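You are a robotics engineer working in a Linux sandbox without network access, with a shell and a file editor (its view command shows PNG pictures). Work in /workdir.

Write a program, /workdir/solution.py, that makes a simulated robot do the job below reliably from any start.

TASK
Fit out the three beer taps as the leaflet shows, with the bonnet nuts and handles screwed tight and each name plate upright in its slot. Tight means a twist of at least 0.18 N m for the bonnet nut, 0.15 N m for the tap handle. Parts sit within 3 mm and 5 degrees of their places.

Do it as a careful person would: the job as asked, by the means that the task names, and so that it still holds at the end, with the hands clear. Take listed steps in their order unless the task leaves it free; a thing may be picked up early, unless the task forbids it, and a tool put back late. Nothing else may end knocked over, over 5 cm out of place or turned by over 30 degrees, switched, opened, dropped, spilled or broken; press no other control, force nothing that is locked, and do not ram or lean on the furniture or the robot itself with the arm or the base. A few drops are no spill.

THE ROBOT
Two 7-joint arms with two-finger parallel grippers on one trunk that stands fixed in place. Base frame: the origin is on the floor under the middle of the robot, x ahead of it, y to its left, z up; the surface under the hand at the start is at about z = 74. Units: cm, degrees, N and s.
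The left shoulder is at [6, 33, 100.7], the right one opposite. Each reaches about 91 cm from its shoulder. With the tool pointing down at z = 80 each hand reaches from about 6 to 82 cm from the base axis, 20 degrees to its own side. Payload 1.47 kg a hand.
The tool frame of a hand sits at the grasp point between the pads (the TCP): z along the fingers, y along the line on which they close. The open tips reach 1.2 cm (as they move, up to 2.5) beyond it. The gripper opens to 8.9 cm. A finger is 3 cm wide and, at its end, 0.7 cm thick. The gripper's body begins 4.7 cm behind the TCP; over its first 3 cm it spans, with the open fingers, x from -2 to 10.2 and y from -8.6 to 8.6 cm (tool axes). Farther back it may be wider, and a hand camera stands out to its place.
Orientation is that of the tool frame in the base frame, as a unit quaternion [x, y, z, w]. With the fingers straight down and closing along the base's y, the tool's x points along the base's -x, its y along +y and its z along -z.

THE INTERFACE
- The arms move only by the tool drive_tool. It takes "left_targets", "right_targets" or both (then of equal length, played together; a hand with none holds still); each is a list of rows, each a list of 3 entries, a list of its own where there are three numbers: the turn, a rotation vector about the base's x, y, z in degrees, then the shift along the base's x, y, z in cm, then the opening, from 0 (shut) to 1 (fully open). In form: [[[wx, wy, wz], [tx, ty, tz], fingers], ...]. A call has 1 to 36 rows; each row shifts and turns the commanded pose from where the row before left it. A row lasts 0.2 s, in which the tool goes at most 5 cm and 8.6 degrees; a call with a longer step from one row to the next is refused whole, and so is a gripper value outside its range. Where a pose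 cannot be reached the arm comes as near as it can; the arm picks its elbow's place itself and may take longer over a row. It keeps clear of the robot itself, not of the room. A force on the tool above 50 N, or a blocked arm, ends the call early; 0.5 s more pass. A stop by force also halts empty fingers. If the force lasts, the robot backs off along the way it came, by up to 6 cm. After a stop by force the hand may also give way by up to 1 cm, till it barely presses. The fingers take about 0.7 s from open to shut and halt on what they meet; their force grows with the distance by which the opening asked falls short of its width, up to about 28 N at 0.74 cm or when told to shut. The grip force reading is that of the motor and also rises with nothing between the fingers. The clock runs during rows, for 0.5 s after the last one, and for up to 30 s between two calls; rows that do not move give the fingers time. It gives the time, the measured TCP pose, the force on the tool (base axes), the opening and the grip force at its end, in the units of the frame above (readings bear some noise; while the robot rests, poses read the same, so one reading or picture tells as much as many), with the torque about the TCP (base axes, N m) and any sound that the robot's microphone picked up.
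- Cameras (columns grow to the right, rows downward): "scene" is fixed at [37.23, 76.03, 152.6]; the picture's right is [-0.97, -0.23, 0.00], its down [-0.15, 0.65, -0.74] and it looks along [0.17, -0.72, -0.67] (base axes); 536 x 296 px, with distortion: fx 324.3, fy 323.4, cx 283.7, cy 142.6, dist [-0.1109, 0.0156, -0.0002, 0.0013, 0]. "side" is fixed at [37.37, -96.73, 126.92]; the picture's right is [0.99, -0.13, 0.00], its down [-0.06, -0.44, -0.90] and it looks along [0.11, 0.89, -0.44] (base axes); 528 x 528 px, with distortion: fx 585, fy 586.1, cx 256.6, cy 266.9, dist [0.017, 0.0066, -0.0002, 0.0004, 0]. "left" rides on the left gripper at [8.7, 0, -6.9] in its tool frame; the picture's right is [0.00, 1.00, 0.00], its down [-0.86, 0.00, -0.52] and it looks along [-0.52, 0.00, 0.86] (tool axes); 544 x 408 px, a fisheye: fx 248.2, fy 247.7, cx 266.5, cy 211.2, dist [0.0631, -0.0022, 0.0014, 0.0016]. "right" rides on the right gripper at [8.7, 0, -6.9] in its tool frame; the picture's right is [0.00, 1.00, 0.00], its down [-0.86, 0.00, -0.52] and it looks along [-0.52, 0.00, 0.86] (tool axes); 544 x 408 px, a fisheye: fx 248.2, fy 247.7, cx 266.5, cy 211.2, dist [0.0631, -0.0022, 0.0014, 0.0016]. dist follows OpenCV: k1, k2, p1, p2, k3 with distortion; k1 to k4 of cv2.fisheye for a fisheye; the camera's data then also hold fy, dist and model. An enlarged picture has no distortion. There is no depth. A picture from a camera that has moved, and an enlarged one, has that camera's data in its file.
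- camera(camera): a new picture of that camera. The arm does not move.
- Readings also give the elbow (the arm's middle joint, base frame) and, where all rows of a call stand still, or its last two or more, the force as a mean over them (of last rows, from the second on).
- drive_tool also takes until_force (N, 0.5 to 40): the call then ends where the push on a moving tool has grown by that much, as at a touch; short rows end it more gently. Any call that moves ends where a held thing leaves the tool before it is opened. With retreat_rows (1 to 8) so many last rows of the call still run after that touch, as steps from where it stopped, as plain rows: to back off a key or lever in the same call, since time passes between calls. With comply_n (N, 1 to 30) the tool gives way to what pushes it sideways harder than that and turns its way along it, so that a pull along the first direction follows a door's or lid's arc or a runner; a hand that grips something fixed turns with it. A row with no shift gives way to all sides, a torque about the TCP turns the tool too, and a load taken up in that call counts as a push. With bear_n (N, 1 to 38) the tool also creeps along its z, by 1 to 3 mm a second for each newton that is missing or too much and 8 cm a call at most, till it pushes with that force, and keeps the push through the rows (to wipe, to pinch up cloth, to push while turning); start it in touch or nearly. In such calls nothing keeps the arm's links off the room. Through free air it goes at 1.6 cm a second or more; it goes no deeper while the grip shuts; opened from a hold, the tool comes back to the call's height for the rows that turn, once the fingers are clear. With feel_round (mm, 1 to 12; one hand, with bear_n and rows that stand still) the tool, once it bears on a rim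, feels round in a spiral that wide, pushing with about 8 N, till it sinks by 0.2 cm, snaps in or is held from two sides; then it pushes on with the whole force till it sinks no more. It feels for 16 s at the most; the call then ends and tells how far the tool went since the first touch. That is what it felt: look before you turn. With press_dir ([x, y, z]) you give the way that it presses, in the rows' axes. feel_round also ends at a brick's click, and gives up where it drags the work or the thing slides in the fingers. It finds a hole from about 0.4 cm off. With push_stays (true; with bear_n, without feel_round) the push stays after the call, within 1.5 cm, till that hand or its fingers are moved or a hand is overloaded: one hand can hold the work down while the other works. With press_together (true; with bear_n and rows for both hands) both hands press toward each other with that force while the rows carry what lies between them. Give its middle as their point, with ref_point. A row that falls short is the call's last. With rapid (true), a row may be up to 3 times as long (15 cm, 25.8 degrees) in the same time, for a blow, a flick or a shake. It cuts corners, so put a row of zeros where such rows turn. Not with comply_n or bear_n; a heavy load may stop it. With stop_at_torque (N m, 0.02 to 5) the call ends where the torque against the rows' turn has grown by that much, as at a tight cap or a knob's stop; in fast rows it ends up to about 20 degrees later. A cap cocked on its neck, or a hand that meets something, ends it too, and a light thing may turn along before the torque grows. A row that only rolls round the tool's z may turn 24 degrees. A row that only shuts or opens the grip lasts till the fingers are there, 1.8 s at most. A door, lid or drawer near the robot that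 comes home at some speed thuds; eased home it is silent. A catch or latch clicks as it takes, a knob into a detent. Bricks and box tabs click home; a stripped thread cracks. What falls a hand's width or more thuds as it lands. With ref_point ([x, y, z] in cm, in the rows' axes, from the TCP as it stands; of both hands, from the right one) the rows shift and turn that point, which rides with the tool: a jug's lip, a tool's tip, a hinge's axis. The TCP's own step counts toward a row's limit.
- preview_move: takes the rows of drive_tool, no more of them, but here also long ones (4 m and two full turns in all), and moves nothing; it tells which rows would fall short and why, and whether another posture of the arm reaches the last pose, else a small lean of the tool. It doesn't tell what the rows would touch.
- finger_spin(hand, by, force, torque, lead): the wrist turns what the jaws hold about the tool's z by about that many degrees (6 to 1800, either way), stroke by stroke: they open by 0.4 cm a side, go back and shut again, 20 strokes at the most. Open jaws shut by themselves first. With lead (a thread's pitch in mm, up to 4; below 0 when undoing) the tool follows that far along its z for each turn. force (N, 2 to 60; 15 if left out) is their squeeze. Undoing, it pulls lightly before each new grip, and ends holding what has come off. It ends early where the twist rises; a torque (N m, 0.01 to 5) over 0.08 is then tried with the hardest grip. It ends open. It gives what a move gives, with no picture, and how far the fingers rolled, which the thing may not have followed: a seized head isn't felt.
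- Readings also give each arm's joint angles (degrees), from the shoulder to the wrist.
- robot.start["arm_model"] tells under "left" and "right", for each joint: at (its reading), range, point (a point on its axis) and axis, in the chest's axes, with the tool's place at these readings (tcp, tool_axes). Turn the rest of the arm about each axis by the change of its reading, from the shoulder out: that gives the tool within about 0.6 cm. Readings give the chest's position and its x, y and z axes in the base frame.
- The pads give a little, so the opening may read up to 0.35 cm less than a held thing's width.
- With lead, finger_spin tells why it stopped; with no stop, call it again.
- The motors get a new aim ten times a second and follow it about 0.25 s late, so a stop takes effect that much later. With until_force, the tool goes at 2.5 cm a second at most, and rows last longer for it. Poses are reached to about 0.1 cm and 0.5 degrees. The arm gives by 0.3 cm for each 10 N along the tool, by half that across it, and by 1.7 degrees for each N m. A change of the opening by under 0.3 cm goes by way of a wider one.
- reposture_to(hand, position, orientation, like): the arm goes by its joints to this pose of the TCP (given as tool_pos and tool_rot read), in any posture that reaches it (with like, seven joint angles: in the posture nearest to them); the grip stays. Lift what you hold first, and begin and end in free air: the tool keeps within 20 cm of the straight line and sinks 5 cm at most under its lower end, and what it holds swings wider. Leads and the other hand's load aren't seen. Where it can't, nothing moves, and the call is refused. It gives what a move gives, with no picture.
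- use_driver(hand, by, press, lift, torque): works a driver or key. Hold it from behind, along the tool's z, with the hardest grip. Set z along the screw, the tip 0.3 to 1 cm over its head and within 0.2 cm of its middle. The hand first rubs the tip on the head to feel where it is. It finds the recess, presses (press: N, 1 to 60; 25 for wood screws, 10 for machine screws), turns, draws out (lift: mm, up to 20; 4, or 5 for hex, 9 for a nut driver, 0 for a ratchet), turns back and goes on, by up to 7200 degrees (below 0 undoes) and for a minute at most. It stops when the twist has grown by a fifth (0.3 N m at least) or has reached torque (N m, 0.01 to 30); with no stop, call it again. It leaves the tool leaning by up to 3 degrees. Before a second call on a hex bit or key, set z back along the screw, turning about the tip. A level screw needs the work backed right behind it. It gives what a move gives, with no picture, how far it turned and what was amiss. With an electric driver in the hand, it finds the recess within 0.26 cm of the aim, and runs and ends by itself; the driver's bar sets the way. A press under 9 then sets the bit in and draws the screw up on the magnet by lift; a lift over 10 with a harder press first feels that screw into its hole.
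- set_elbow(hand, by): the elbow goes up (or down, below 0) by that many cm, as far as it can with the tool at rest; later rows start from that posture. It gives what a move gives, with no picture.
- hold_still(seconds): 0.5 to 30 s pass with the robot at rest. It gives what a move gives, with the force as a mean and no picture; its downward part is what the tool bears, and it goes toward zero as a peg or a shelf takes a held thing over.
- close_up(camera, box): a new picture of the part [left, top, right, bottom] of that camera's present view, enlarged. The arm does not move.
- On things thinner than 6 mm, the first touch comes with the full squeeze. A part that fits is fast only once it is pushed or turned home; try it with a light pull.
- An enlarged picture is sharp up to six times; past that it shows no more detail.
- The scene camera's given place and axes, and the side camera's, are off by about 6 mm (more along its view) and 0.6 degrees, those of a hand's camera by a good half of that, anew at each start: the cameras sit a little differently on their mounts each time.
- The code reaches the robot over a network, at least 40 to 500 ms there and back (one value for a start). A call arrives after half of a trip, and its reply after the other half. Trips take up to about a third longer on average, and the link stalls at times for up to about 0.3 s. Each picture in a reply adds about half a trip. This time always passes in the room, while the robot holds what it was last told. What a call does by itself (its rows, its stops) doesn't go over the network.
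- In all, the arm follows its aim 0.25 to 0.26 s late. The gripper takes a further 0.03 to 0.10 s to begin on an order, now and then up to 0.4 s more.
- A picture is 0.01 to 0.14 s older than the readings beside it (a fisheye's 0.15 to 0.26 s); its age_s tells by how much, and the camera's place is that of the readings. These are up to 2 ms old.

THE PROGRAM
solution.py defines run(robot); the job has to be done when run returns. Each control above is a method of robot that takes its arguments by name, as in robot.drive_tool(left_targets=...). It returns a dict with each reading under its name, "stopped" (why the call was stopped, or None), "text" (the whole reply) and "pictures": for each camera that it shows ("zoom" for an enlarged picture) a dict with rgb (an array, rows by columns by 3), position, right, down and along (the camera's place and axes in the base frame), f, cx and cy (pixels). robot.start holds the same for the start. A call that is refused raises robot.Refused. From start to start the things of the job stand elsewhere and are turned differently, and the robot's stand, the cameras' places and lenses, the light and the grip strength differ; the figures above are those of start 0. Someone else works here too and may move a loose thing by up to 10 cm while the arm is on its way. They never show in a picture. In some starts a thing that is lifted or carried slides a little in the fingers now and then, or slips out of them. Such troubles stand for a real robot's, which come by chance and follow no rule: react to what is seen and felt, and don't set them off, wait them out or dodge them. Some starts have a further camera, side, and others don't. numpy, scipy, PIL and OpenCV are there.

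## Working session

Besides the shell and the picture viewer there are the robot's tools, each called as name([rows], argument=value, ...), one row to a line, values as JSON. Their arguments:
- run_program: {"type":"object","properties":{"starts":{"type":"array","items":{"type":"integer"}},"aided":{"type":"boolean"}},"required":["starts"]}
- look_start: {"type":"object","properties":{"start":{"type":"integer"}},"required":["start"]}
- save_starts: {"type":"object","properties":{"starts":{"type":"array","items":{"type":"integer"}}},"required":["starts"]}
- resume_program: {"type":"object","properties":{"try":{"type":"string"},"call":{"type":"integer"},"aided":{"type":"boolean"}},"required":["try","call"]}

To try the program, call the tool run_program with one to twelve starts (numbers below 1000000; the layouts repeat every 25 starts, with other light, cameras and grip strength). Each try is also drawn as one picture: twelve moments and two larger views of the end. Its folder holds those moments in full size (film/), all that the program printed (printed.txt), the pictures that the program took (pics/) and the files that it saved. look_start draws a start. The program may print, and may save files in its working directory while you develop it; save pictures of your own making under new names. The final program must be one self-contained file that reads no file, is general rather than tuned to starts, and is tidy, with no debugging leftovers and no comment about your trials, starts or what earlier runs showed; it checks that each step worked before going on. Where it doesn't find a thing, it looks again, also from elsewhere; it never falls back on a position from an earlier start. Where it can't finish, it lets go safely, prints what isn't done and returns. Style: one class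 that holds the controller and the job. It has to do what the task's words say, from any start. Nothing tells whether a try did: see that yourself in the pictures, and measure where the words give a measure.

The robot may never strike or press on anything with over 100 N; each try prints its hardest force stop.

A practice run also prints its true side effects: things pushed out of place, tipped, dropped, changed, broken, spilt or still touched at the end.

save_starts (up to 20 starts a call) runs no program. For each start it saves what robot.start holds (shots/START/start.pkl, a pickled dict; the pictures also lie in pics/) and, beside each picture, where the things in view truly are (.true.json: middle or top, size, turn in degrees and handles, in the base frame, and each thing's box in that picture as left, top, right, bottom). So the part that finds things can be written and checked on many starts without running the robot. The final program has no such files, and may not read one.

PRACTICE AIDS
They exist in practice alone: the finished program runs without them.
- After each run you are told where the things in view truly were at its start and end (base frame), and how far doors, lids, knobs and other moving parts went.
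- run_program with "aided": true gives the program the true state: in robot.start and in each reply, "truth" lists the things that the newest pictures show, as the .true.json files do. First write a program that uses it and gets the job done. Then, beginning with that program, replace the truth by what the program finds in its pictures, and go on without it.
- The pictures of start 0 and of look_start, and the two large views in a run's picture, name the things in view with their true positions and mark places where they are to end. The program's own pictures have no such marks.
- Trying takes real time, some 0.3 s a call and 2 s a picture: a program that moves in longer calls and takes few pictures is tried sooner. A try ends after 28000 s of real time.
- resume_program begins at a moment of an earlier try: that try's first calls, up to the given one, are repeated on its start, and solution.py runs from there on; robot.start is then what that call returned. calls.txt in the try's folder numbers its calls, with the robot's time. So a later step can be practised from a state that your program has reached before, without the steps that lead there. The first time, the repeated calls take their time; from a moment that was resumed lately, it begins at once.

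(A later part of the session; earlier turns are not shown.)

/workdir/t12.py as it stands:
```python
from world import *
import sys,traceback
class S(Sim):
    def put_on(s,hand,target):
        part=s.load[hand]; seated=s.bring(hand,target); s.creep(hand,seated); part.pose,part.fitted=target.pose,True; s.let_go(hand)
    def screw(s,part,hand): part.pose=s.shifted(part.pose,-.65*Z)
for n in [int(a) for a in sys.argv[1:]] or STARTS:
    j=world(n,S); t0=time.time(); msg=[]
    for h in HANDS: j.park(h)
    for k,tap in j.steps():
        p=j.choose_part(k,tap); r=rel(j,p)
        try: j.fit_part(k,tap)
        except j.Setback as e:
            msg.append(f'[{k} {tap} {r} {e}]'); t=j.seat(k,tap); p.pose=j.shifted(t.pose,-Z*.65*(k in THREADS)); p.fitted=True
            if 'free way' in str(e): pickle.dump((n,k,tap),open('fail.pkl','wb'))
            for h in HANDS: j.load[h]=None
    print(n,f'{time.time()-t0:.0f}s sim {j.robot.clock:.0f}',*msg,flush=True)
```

View /workdir/pics/m.png

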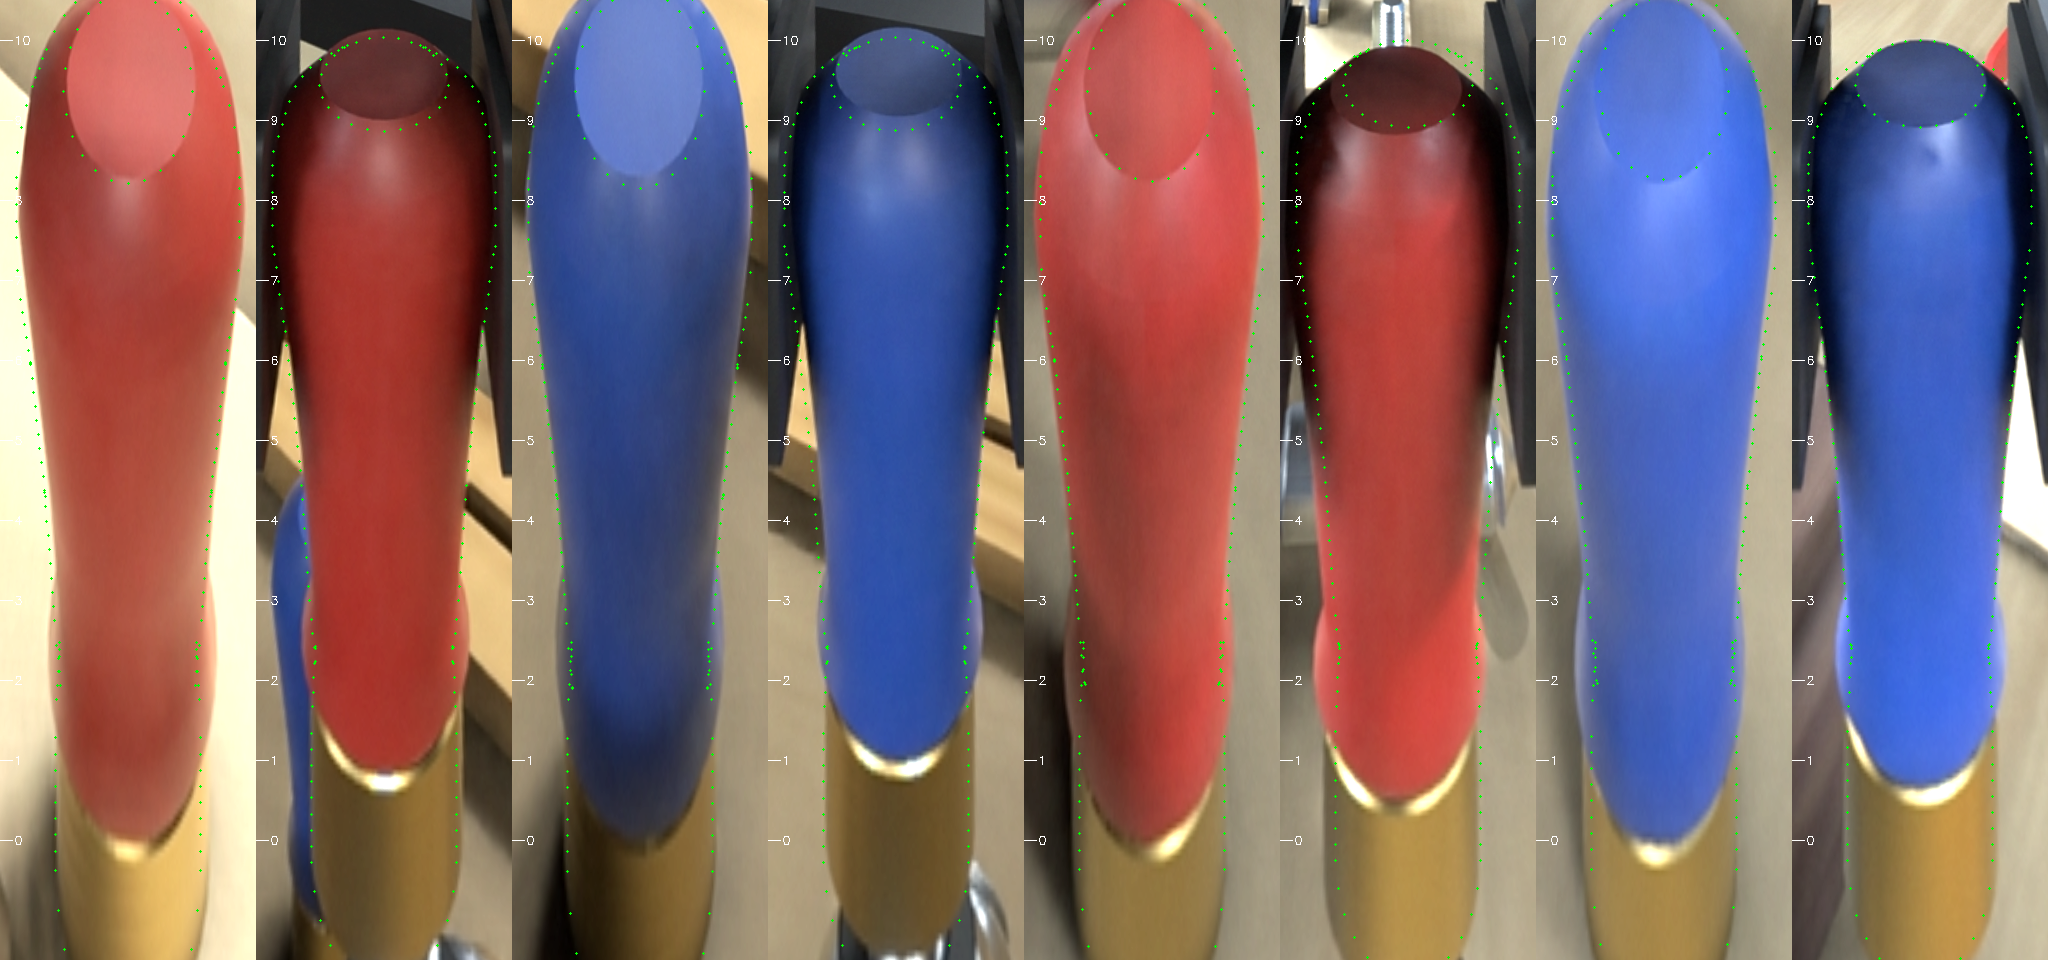

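```bash
cd /workdir; wc -l job.py devjob.py world.py t12.py; sed -n 1,480p job.py
```

```text
 1341 job.py
   60 devjob.py
   44 world.py
   17 t12.py
 1462 total
"""Fit out three beer taps: rail, name plates, ball washers, bonnet nuts, collars and handles.

Lengths are in cm, angles in degrees, and poses are 4 x 4 matrices in the base frame.
"""
import math
from collections import namedtuple
from types import SimpleNamespace

import cv2
import numpy as np
from scipy.ndimage import gaussian_filter1d
from scipy.spatial.transform import Rotation

HANDS = ("left", "right")
SIDE = {"left": 1, "right": -1}
X, Y, Z = IDENTITY = np.eye(3)
FULL_OPENING = 8.88
MOUNT = np.array([8.68, 0.0, -7.0])
LENS_AXES = np.array([[0.0, 1.0, 0.0], [-0.856, 0.0, -0.517], [-0.517, 0.0, 0.856]])
REACH = 64.2

TABLE = 74.0
WORKSPACE = ((20, -65), (95, 80))
FAR = 999.0

# The block's frame has its origin on the table under its middle; the taps point along -x.
BLOCK = np.array([2.68, 16.9, 5.0])
DOWEL = np.array([0.0, 15.2, 11.2])
LEVER = np.array([-7.9, 0.0, 13.0])
TAPS = {"red": 10.0, "green": 0.0, "blue": -10.0}
PEG_BOARD = np.array([6.0, 8.0, 0.45])
PEG = np.array([3.7, 5.3, 3.0])
RACK = np.array([6.5, 9.0, 0.45])

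RINGS = ("washer", "nut", "collar")

# Half sizes of the flat parts, and radius and height along the profile of the turned ones.
BOXES = {"rail": np.array([2.7, 17.4, 0.8]), "plate": np.array([0.25, 3.0, 3.0])}
PROFILES = {
    "washer": np.array([(0.52, 0), (0.84, 0), (0.84, 0.8), (0.52, 0.8), (0.52, 0)]),
    "collar": np.array([(0.55, 0), (0.92, 0), (0.92, 1.1), (0.55, 1.1), (0.55, 0)]),
    "nut": np.array([(1.0, 0), (1.35, 0), (1.35, 1.7), (1.1, 2.0), (0.55, 2.0), (0.55, 1.0)]),
    "handle": np.array([(0.5, 0), (0.95, 0), (0.95, 1.8), (0.85, 1.8), (1.0, 2.5), (0.95, 3.0), (1.4, 7.8), (1.3, 8.8), (0.8, 9.5), (0, 9.5)])}
PLATE_CORNER = 1.8

# For each kind of part: its width between the pads, the height on it at which they hold and the least that they may
# reach, the radius of a close look, the point to watch while it is held, where its foot is put, and the push for that.
Kind = namedtuple("Kind", "width hold floor view watch seat push")
KINDS = {
    "rail": Kind(5.4, 0.8, 0.15, 12.0, Z * 1.6, np.array([0, 0, 10.0]), 12),
    "plate": Kind(6.0, 3.8, 2.3, 5.0, Z * 2.5, np.array([0, 0, 10.0]), 8),
    "washer": Kind(1.7, 0.45, 0.12, 2.5, Z * 0.4, np.array([LEVER[0], 0, 8.8]), 8),
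    "nut": Kind(2.7, 0.9, 0.3, 3.0, Z * 1.0, np.array([LEVER[0], 0, 8.65]), 8),
    "collar": Kind(1.87, 0.6, 0.2, 2.5, Z * 0.5, np.array([LEVER[0], 0, 9.95]), 8),
    "handle": Kind(2.8, 8.1, 5.0, 6.0, Z * 4.5, np.array([LEVER[0], 0, 11.7]), 4)}

# For each thread: the TCP's height over the foot while turning, the pitch, the turns to the seat, and the twist asked.
Thread = namedtuple("Thread", "grip pitch turns tight")
THREADS = {"nut": Thread(2.9, 0.108, 6.0, 0.18), "handle": Thread(8.5, 0.15, 4.3, 0.15)}

HOVER = 7.0
SLACK = 1.1

# Camera stations of the left hand (the right one's are mirrored): eye, target and the turn of the hand to prefer.
STATIONS = [((38, 42, 113), (42, 42, 74), 120), ((72, 42, 115), (70, 42, 74), 180),
            ((74, 13, 115), (70, 13, 74), 150), ((38, 11, 113), (44, 11, 74), 70)]
# The same in the block's frame.
BLOCK_STATIONS = [((-24, 6, 26), (-5, 3, 7), 60), ((2, 4, 36), (-2, 5, 10), 180), ((-10, 24, 30), (-3, 8, 10), -90)]
SEARCH_STATIONS = [((-24, 42, 36), (-18, 40, 0)), ((-24, 12, 36), (-16, 12, 0)), ((-6, 6, 36), (-6, 6, 0)),
                   ((8, 12, 38), (8, 12, 0)), ((6, 40, 38), (4, 40, 0))]

# Against the table top: hue, its spread, least and most strength, least and most brightness.
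COLOURS = {
    "red": (5, 20, 0.22, 9, -9, 9), "green": (-163, 30, 0.16, 9, -9, 9), "blue": (115, 25, 0.33, 9, -9, 9),
    "orange": (-30, 20, 0.22, 9, -9, 9), "brass": (-72, 24, 0.24, 9, -9, 0), "oak": (-66, 22, 0.09, 0.3, -0.6, 9),
    "walnut": (72, 24, 0.07, 0.25, -0.9, 0.1), "steel": (120, 30, 0.09, 0.35, -0.75, 9),
    "paper": (120, 30, 0.08, 0.35, -0.4, 9), "black": (115, 55, 0.05, 0.4, -9, -0.6),
    "pale": (0, 999, 0, 0.1, 0.2, 9), "table": (0, 999, 0, 0.06, -9, 9)}


class TapFitter:
    """The controller and the job."""

    class Setback(Exception):
        """A step did not work as planned."""

    def __init__(self, robot):
        self.robot = robot
        self.reading = robot.start
        self.shift = {hand: np.zeros(3) for hand in HANDS}
        self.mount_error = {hand: np.zeros(6) for hand in HANDS}
        self.opening = {hand: min(FULL_OPENING, self.reading[hand + "_opening"]) for hand in HANDS}
        self.lens = {hand: robot.start["pictures"][hand] for hand in HANDS}
        chest = self.pose(self.reading["chest position"], np.array(self.reading["chest axes"]).T)
        self.arm = {}
        for hand, model in robot.start["arm_model"].items():
            self.arm[hand] = SimpleNamespace(
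                at=np.array(model["at"]), limits=np.array(model["range"]),
                points=self.carry(chest, np.array(model["point"])),
                axes=np.array(model["axis"]) @ chest[:3, :3].T,
                tool=chest @ self.pose(model["tcp"], np.array(model["tool_axes"]).T))
        self.table_colours = {hand: [] for hand in HANDS}
        self.hand_clouds = {}
        self.random = np.random.default_rng(0)
        self.block = None
        self.load = {hand: None for hand in HANDS}
        self.fixtures = {"unknown": [self.box([55, 0, TABLE + 7], [35, 70, 7]), self.box([95, 0, TABLE + 13], [25, 70, 13])]}
        kinds = [(kind, colour) for kind in ("plate", "handle") for colour in TAPS] + [("rail", "oak")]
        kinds += [("washer", "orange"), ("nut", "steel"), ("collar", "black")] * 3
        self.parts = [SimpleNamespace(kind=kind, colour=colour, pose=None, fitted=False, failed=[]) for kind, colour in kinds]

    # ------------------------------------------------------------------ geometry

    @staticmethod
    def turn(vector):
        """The matrix of a rotation vector."""
        angle = math.hypot(*vector) + 1e-12
        x, y, z = (float(value) / angle for value in vector)
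        cross = np.array([[0, -z, y], [z, 0, -x], [-y, x, 0]])
        return IDENTITY + math.sin(math.radians(angle)) * cross + (1 - math.cos(math.radians(angle))) * cross @ cross

    @staticmethod
    def turn_of(matrix):
        """The rotation vector of a matrix."""
        return np.degrees(cv2.Rodrigues(np.ascontiguousarray(matrix[:3, :3]))[0].ravel())

    @staticmethod
    def pose(position=(0, 0, 0), axes=np.eye(3)):
        matrix = np.eye(4)
        matrix[:3, :3], matrix[:3, 3] = axes, position
        return matrix

    @staticmethod
    def carry(pose, points):
        return np.asarray(points, float) @ pose[:3, :3].T + pose[:3, 3]

    @staticmethod
    def unit(vectors):
        return vectors / np.maximum(np.linalg.norm(vectors, axis=-1, keepdims=True), 1e-9)

    def shifted(self, pose, by):
        return self.pose(pose[:3, 3] + by, pose[:3, :3])

    def downward(self, yaw, pitch=0.0, roll=0.0):
        """Tool axes with the fingers down; a positive pitch raises the camera's side."""
        return self.turn(Z * yaw) @ self.turn(X * roll) @ self.turn(Y * (180 - pitch))

    def swing(self, start, end):
        """The least rotation vector that takes one direction to another."""
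        axis = np.cross(start, end)
        return self.unit(axis) * np.degrees(np.arctan2(np.linalg.norm(axis), start @ end))

    # ------------------------------------------------------------------ the arms

    def forward(self, hand, angles):
        """The tool's pose, and each joint's point and axis, at these joint angles."""
        arm = self.arm[hand]
        axes, points = np.empty((7, 3)), np.empty((7, 3))
        rotation, offset = np.eye(3), np.zeros(3)
        for i, change in enumerate(angles - arm.at):
            axes[i], points[i] = rotation @ arm.axes[i], rotation @ arm.points[i] + offset
            step = self.turn(axes[i] * change)
            rotation, offset = step @ rotation, step @ (offset - points[i]) + points[i]
        return self.pose(offset, rotation) @ arm.tool, points, axes

    def solve(self, hand, pose, angles, rounds=6, elbow_pull=0.0):
        """Joint angles near the given ones for a pose, or None where the arm does not get there."""
        angles = np.array(angles, float)
        for _ in range(rounds):
            tool, points, axes = self.forward(hand, angles)
            error = np.r_[(pose[:3, 3] - tool[:3, 3]) / 20, np.radians(self.turn_of(pose @ np.linalg.inv(tool)))]
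            if np.abs(error).max() < 0.004:
                return angles if np.linalg.norm(points[5] - points[1]) < REACH else None
            jacobian = np.vstack([np.cross(axes, tool[:3, 3] - points).T / 20, axes.T])
            inverse = jacobian.T @ np.linalg.inv(jacobian @ jacobian.T + 0.002 * np.eye(6))
            upright = np.zeros(7)
            upright[2] = -elbow_pull * np.radians(angles[2])
            step = np.degrees(inverse @ (error - jacobian @ upright) + upright)
            angles += step * min(1.0, 25 / np.abs(step).max())
        return None

    def within_limits(self, hand, angles, margin=6.0):
        limits = self.arm[hand].limits
        return angles is not None and bool(np.all((angles > limits[:, 0] + margin) & (angles < limits[:, 1] - margin)))

    def posture(self, hand, pose, margin=10.0):
        """Joint angles for a pose with the elbow up, or None where it is out of reach."""
        arm = self.arm[hand]
        out = pose[:3, 3] - 25 * pose[:3, 2] - arm.points[1]
        if not 24 < np.linalg.norm(out) < REACH + 8:
            return None
        angles = np.array([np.degrees(np.arctan2(out[1], out[0])) * arm.axes[0, 2], 0, 0, 95, 0, 70, 0])
        tool, _, axes = self.forward(hand, angles)
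        swung = self.turn(self.swing(tool[:3, 2], pose[:3, 2])) @ tool[:3, :3]
        angles[6] = self.turn_of(swung.T @ pose[:3, :3])[2] * np.sign(axes[6] @ tool[:3, 2])
        angles = self.solve(hand, pose, angles, rounds=14, elbow_pull=0.1)
        if angles is not None:
            angles[6] = (angles[6] + 180) % 360 - 180
        return angles if self.within_limits(hand, angles, margin) else None

    def line(self, start, end, extra_twist=0, step=4.5, turn=8.0):
        """Poses along a straight move, one for each row; extra_twist takes the wrist the other way round."""
        swing = self.swing(start[:3, 2], end[:3, 2])
        twist = self.turn_of((self.turn(swing) @ start[:3, :3]).T @ end[:3, :3])[2]
        twist -= 360 * extra_twist * np.sign(twist)
        shift = end[:3, 3] - start[:3, 3]
        rows = int(max(1, np.ceil(np.linalg.norm(shift) / step), np.ceil(np.hypot(np.linalg.norm(swing), twist) / turn)))
        return [self.pose(start[:3, 3] + t * shift, self.turn(t * swing) @ start[:3, :3] @ self.turn(Z * t * twist))
                for t in np.arange(1, rows + 1) / rows]

    def trace(self, hand, poses, angles):
        """The joint angles at the end of a path, or None where the arm cannot follow it."""
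        for pose in poses:
            angles = self.solve(hand, pose, angles)
            if not self.within_limits(hand, angles, margin=1.0):
                return None
        return angles

    # ------------------------------------------------------------------ moving

    def tool(self, hand):
        return self.pose(np.array(self.reading[hand + "_tool_pos"]) + self.shift[hand],
                         Rotation.from_quat(self.reading[hand + "_tool_rot"]).as_matrix())

    def joints(self, hand):
        return np.array(self.reading[hand + "_joint angles"], float)

    def call(self, name, **arguments):
        reply = getattr(self.robot, name)(**arguments)
        if "left_tool_pos" in reply:
            self.reading = reply
        return reply

    def follow(self, hand, poses, opening=None, **options):
        """Drive from where the tool stands through the poses, one row each. Returns why the arm stopped, or None."""
        if opening is not None:
            self.opening[hand] = opening
        fingers = float(self.opening[hand] / FULL_OPENING)
        rows = [[self.turn_of(pose[:3, :3] @ last[:3, :3].T).tolist(), (pose[:3, 3] - last[:3, 3]).tolist(), fingers]
                for last, pose in zip([self.tool(hand), *poses], poses)]
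        for first in range(0, len(rows), 36):
            stopped = self.call("drive_tool", **{hand + "_targets": rows[first:first + 36]}, **options)["stopped"]
            if stopped:
                return stopped
        return None

    def grip(self, hand, opening):
        self.follow(hand, [self.tool(hand)], opening)

    def creep(self, hand, goal, force=6, step=0.5):
        """A slow straight move that ends at a touch. Returns whether it met something."""
        return bool(self.follow(hand, self.line(self.tool(hand), goal, step=step, turn=3), until_force=force))

    def settle(self, hand, goal, tolerance=0.12):
        """Take out what is left of the way to a pose; the joints stick and slip, so each step stays short of it."""
        for _ in range(3):
            tool = self.tool(hand)
            shift, turn = goal[:3, 3] - tool[:3, 3], self.turn_of(goal @ np.linalg.inv(tool))
            distance = np.linalg.norm(shift)
            if distance < tolerance and np.linalg.norm(turn) < 0.7:
                return
            if self.creep(hand, self.nudged(tool, shift - self.unit(shift) * min(0.3 * distance, 0.08), turn)):
                return

    def roll(self, hand, degrees, step=23.0, **options):
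        """Turn the tool about its own z. Returns how far it went and whether it was stopped."""
        start, rows = self.tool(hand), max(1, int(np.ceil(abs(degrees) / step)))
        poses = [start @ self.pose(axes=self.turn(Z * degrees * (row + 1) / rows)) for row in range(rows)]
        stopped = self.follow(hand, poses, **options)
        went = self.turn_of(np.linalg.inv(start) @ self.tool(hand))[2]
        return (went - degrees / 2 + 180) % 360 - 180 + degrees / 2, bool(stopped)

    # ------------------------------------------------------------------ cameras

    def picture(self, hand, data):
        """A picture with its camera tied to the tool's reading."""
        view = SimpleNamespace(
            hand=hand, rgb=data.get("rgb"), given_axes=np.array([data["right"], data["down"], data["along"]], float),
            focal=np.array([data["f"], data.get("fy", data["f"])]), centre=np.array([data["cx"], data["cy"]]),
            fisheye=data["dist"] if data.get("model") == "fisheye" else None,
            read_tool=self.shifted(self.tool(hand), -self.shift[hand]), opening=self.reading[hand + "_opening"])
        self.mounted(view)
        view.depth = self.hand_mask(view) * np.float32(FAR)
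        return view

    def mounted(self, view, error=None, shift=None):
        """Set a view's place and axes from the calibration of its camera."""
        error = self.mount_error[view.hand] if error is None else error
        view.tool = self.shifted(view.read_tool, self.shift[view.hand] if shift is None else shift)
        view.eye = self.carry(view.tool, MOUNT + error[:3])
        view.axes = view.given_axes @ self.turn(view.tool[:3, :3] @ error[3:]).T
        return view

    def snapshot(self, hand):
        return self.picture(hand, self.call("camera", camera=hand)["pictures"][hand])

    def close_up(self, hand, point, radius):
        """An enlarged picture of the given radius round a point."""
        right, down, along = LENS_AXES @ self.tool(hand)[:3, :3].T
        view = self.picture(hand, dict(self.lens[hand], right=right, down=down, along=along))
        size = np.array(view.rgb.shape[1::-1])
        half = int(np.clip(view.focal[0] * radius / np.linalg.norm(point - view.eye), 45, size.min() // 2))
        middle = np.clip(self.project(view, point), half, size - half).astype(int)
        box = [*(middle - half).tolist(), *(middle + half).tolist()]
        return self.picture(hand, self.call("close_up", camera=hand, box=box)["pictures"]["zoom"])

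    @staticmethod
    def project(view, points):
        local = (np.asarray(points, float) - view.eye) @ view.axes.T
        if view.fisheye is None:
            scale = 1 / np.maximum(local[..., 2], 1e-3)
        else:
            radius = np.maximum(np.hypot(local[..., 0], local[..., 1]), 1e-9)
            angle = np.minimum(np.arctan2(radius, local[..., 2]), 1.6)
            scale = angle * np.polyval([*view.fisheye[::-1], 1], angle ** 2) / radius
        return local[..., :2] * scale[..., None] * view.focal + view.centre

    def viewpoints(self, eye, target):
        """Tool poses that put the camera at eye, with the target in the part of the picture that no finger hides."""
        sight = self.turn(Y * 10) @ LENS_AXES[2]
        wanted = self.unit(np.asarray(target, float) - eye)
        base = self.turn(self.swing(sight, wanted))
        poses = [self.turn(wanted * roll) @ base for roll in range(0, 360, 20)]
        return [self.pose(eye - axes @ MOUNT, axes) for axes in poses]

    # ------------------------------------------------------------------ shapes

    def box(self, centre, half, axes=np.eye(3)):
        return SimpleNamespace(pose=self.pose(centre, axes), half=np.array(half, float), round=False)

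    def rod(self, start, end, radius):
        start, end = np.array(start, float), np.array(end, float)
        length = np.linalg.norm(end - start)
        along = (end - start) / length
        axes = self.turn(self.swing(Z, along * np.copysign(1, along[2])))
        return SimpleNamespace(pose=self.pose((start + end) / 2, axes), half=np.array([radius, radius, length / 2]),
                               round=True)

    def placed(self, pose, shapes):
        return [SimpleNamespace(pose=pose @ shape.pose, half=shape.half, round=shape.round) for shape in shapes]

    def skin(self, shape, spacing):
        """Points on the surface of a shape."""
        steps = [np.linspace(-1, 1, int(np.ceil(2 * half / spacing)) + 1) for half in shape.half]
        grid = np.stack(np.meshgrid(*steps), -1).reshape(-1, 3)
        grid = grid[np.abs(grid).max(1) > 0.999]
        if shape.round:
            grid[:, :2] = self.unit(grid[:, :2]) * np.abs(grid[:, :2]).max(1, keepdims=True)
        return self.carry(shape.pose, grid * shape.half)

    @staticmethod
    def tip(opening):
        """How far the fingertips reach beyond the TCP."""
        return np.sqrt(5.5 ** 2 - (opening / 2 - 0.9) ** 2) - 2.95

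    def hand_shapes(self, opening):
        """The gripper as boxes in its tool frame; the two pads come first."""
        tip, gap = self.tip(opening), opening / 2
        outer = np.array([gap + 2.6, tip - 6.14])
        base = np.array([3.5, -9.09])
        along = self.unit(outer - base)
        elbow = base + 4.5 * along + 2.0 * np.array([along[1], -along[0]])
        shapes = [self.box([0, side * (gap + 0.35), tip - 2.1], [1.55, 0.35, 2.1]) for side in (1, -1)]
        for side in (1, -1):
            shapes.append(self.box([0, side * (gap + 1.0), tip - 2.5], [0.85, 0.3, 1.6]))
            for start, end, width in ((np.array([gap + 1.15, tip - 4.5]), outer, 1.3), (outer, elbow, 0.65),
                                      (elbow, base, 0.65)):
                middle, span = (start + end) / 2, end - start
                shapes.append(self.box([0, side * middle[0], middle[1]], [width, 0.6, np.linalg.norm(span) / 2 + 0.45],
                                       self.turn(X * -side * np.degrees(np.arctan2(*span)))))
        return shapes + [
            self.box([0, 0, -6.3], [2.6, 5.2, 1.7]), self.box([0, 0, -9.75], [3.2, 5.1, 1.75]),
            self.box([0, 0, -13.25], [3.75, 4.7, 1.75]), self.box([-4.5, 0, -10.2], [1.4, 2.5, 2.0]),
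            self.box([6.05, 0, -10.8], [2.9, 0.55, 0.55], self.turn(Y * -33)),
            self.box([9.3, 0, -8.3], [1.25, 1.25, 1.25], self.turn(Y * -31)),
            self.rod([0, 0, -15], [0, 0, -29], 4.6)]

    def hand_mask(self, view):
        """The pixels of a view that show the scene and not the hand itself."""
        mask = np.ones(view.rgb.shape[:2], np.uint8)
        for shape in self.hand_shapes(view.opening)[:11]:
            pixels = self.project(view, self.carry(view.tool, self.skin(shape, 1.0)))
            cv2.fillConvexPoly(mask, cv2.convexHull(np.clip(pixels, -5000, 5000).astype(np.int32)), 0)
        if view.fisheye is not None:
            columns, rows = np.meshgrid(*map(np.arange, mask.shape[::-1]))
            mask[np.hypot(columns - view.centre[0], rows - view.centre[1]) > 1.12 * view.focal[0]] = 0
        grow = 2 * int(view.focal[0] * 0.035) + 1
        return cv2.erode(mask, np.ones((grow, grow), np.uint8))

    # ------------------------------------------------------------------ maps of the table

    @staticmethod
    def grid(low, high, height, cell):
        xs, ys = (np.arange(low[i], high[i], cell) for i in range(2))
        return np.stack([*np.meshgrid(xs, ys, indexing="ij"), np.full((len(xs), len(ys)), height)], -1)

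    @staticmethod
    def sample(image, pixels, mode=cv2.INTER_LINEAR):
        return cv2.remap(image, pixels.astype(np.float32), None, mode, borderValue=0)

    def develop(self, view):
        """Give a view its colours against the table top: brightness, redness and blueness, as logarithms."""
        red, green, blue = cv2.split(np.log(cv2.GaussianBlur(view.rgb.astype(np.float32), (0, 0), 0.6) + 8))
        colours = cv2.merge([green, red - green, blue - green])
        pixels = self.project(view, self.grid((40, -45), (80, 45), TABLE, 1.0))
        table = self.sample(colours, pixels)[self.sample(view.depth, pixels) > 0]
        if view.fisheye is not None and view.eye[2] > 105 and len(table) > 800:
            self.table_colours[view.hand].append(np.median(table, axis=0))
        view.colours, view.maps = colours - np.median(self.table_colours[view.hand][-5:], axis=0), {}
        return view

    def occlude(self, views, shapes, blank=False):
        """Enter shapes into the views' depth pictures, so that what they hide (with blank, all their pixels) is unseen."""
        if not shapes:
            return
        points = np.vstack([self.skin(shape, 0.4 if shape.half.max() < 20 else 0.6) for shape in shapes])
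        for view in views:
            ranges = np.linalg.norm(points - view.eye, axis=1)
            pixels = np.round(self.project(view, points)).astype(int)
            inside = ((pixels >= 0) & (pixels < view.depth.shape[::-1])).all(1)
            if inside.any():
                depth = np.full(view.depth.shape, FAR, np.float32)
                np.minimum.at(depth, tuple(pixels[inside].T[::-1]), 0 if blank else ranges[inside])
                size = 2 * int(0.3 * view.focal[0] / np.percentile(ranges[inside], 10) + 0.7) + 1
                view.depth = np.minimum(view.depth, cv2.erode(depth, np.ones((size, size), np.uint8)))

    def seen(self, view, points, pixels):
        """Which of the points, with their pixels, nothing known hides in this view."""
        depth = self.sample(view.depth, pixels.reshape(len(pixels), -1, 2), cv2.INTER_NEAREST).reshape(pixels.shape[:-1])
        offsets = points - view.eye
        return (np.linalg.norm(offsets, axis=-1) < depth + 1.0) & (offsets @ view.axes[2] > 1.0)

    def overhead(self, views, points, name):
        """How much the points look like the named colour, on average over the views that see them."""
        total, count = 0.06, 0.3
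        for view in views:
            if name not in view.maps:
                view.maps[name] = self.likeness(view.colours, name).astype(np.float32)
            pixels = self.project(view, points)
            seen = self.seen(view, points, pixels)
            total, count = total + seen * self.sample(view.maps[name], pixels), count + seen
        return (total / count).astype(np.float32)

    @staticmethod
    def likeness(colours, name):
        """How much each colour is like the named one, from 0 to 1."""
        hue, spread, least, most, darkest, brightest = COLOURS[name]
        light, strength = colours[..., 0], np.hypot(colours[..., 1], colours[..., 2])
        off = np.abs((np.degrees(np.arctan2(colours[..., 2], colours[..., 1])) - hue + 180) % 360 - 180)
        ramps = [(spread - off) / 12, (strength - least) / (0.6 * least + 1e-3), (most - strength) / (0.4 * most),
                 (light - darkest) / 0.3, (brightest - light) / 0.3]
        return np.prod([np.clip(ramp + 0.5, 0, 1) for ramp in ramps], axis=0)

    def grounded(self, points):
        """The points moved up or down onto the table or a board on it."""
        points = np.array(points, float)
        points[..., 2] = TABLE
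        for board in self.fixtures.get("boards", []):
            local = self.carry(np.linalg.inv(board.pose), points)
            points[(np.abs(local[..., :2]) < board.half[:2]).all(-1), 2] = board.pose[2, 3] + board.half[2]
        return points

    def spot(self, views, patches, yaws, area, count=1, cell=0.5, keep_off=()):
        """The best places and turns for a pattern, each with its score.

        A patch is a colour, its height, a rectangle (x from, to, y from, to) and a weight."""
        reach = int(max(np.hypot(np.abs(box[:2]).max(), np.abs(box[2:]).max()) for _, _, box, _ in patches) / cell) + 1
        points = self.grounded(self.grid(*area, TABLE, cell))
        maps = {(name, rise): self.overhead(views, points + Z * rise, name) for name, rise in {patch[:2] for patch in patches}}
        offsets = self.grid([-reach] * 2, [reach + 1] * 2, 0, 1) * cell
        scores = []
        for yaw in yaws:
            x, y, _ = np.moveaxis(offsets @ self.turn(Z * yaw), -1, 0)
            kernels = dict.fromkeys(maps, 0)
            for name, rise, box, weight in patches:
                inside = np.prod([np.clip(gap / cell + 0.5, 0, 1) for gap in
                                  (x - box[0], box[1] - x, y - box[2], box[3] - y)], axis=0)
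                kernels[name, rise] = kernels[name, rise] + weight * inside / inside.sum()
            scores.append(sum(cv2.filter2D(maps[key], -1, kernels[key], borderType=cv2.BORDER_REPLICATE) for key in maps))
        best, turns, found = np.max(scores, axis=0), np.argmax(scores, axis=0), []
```

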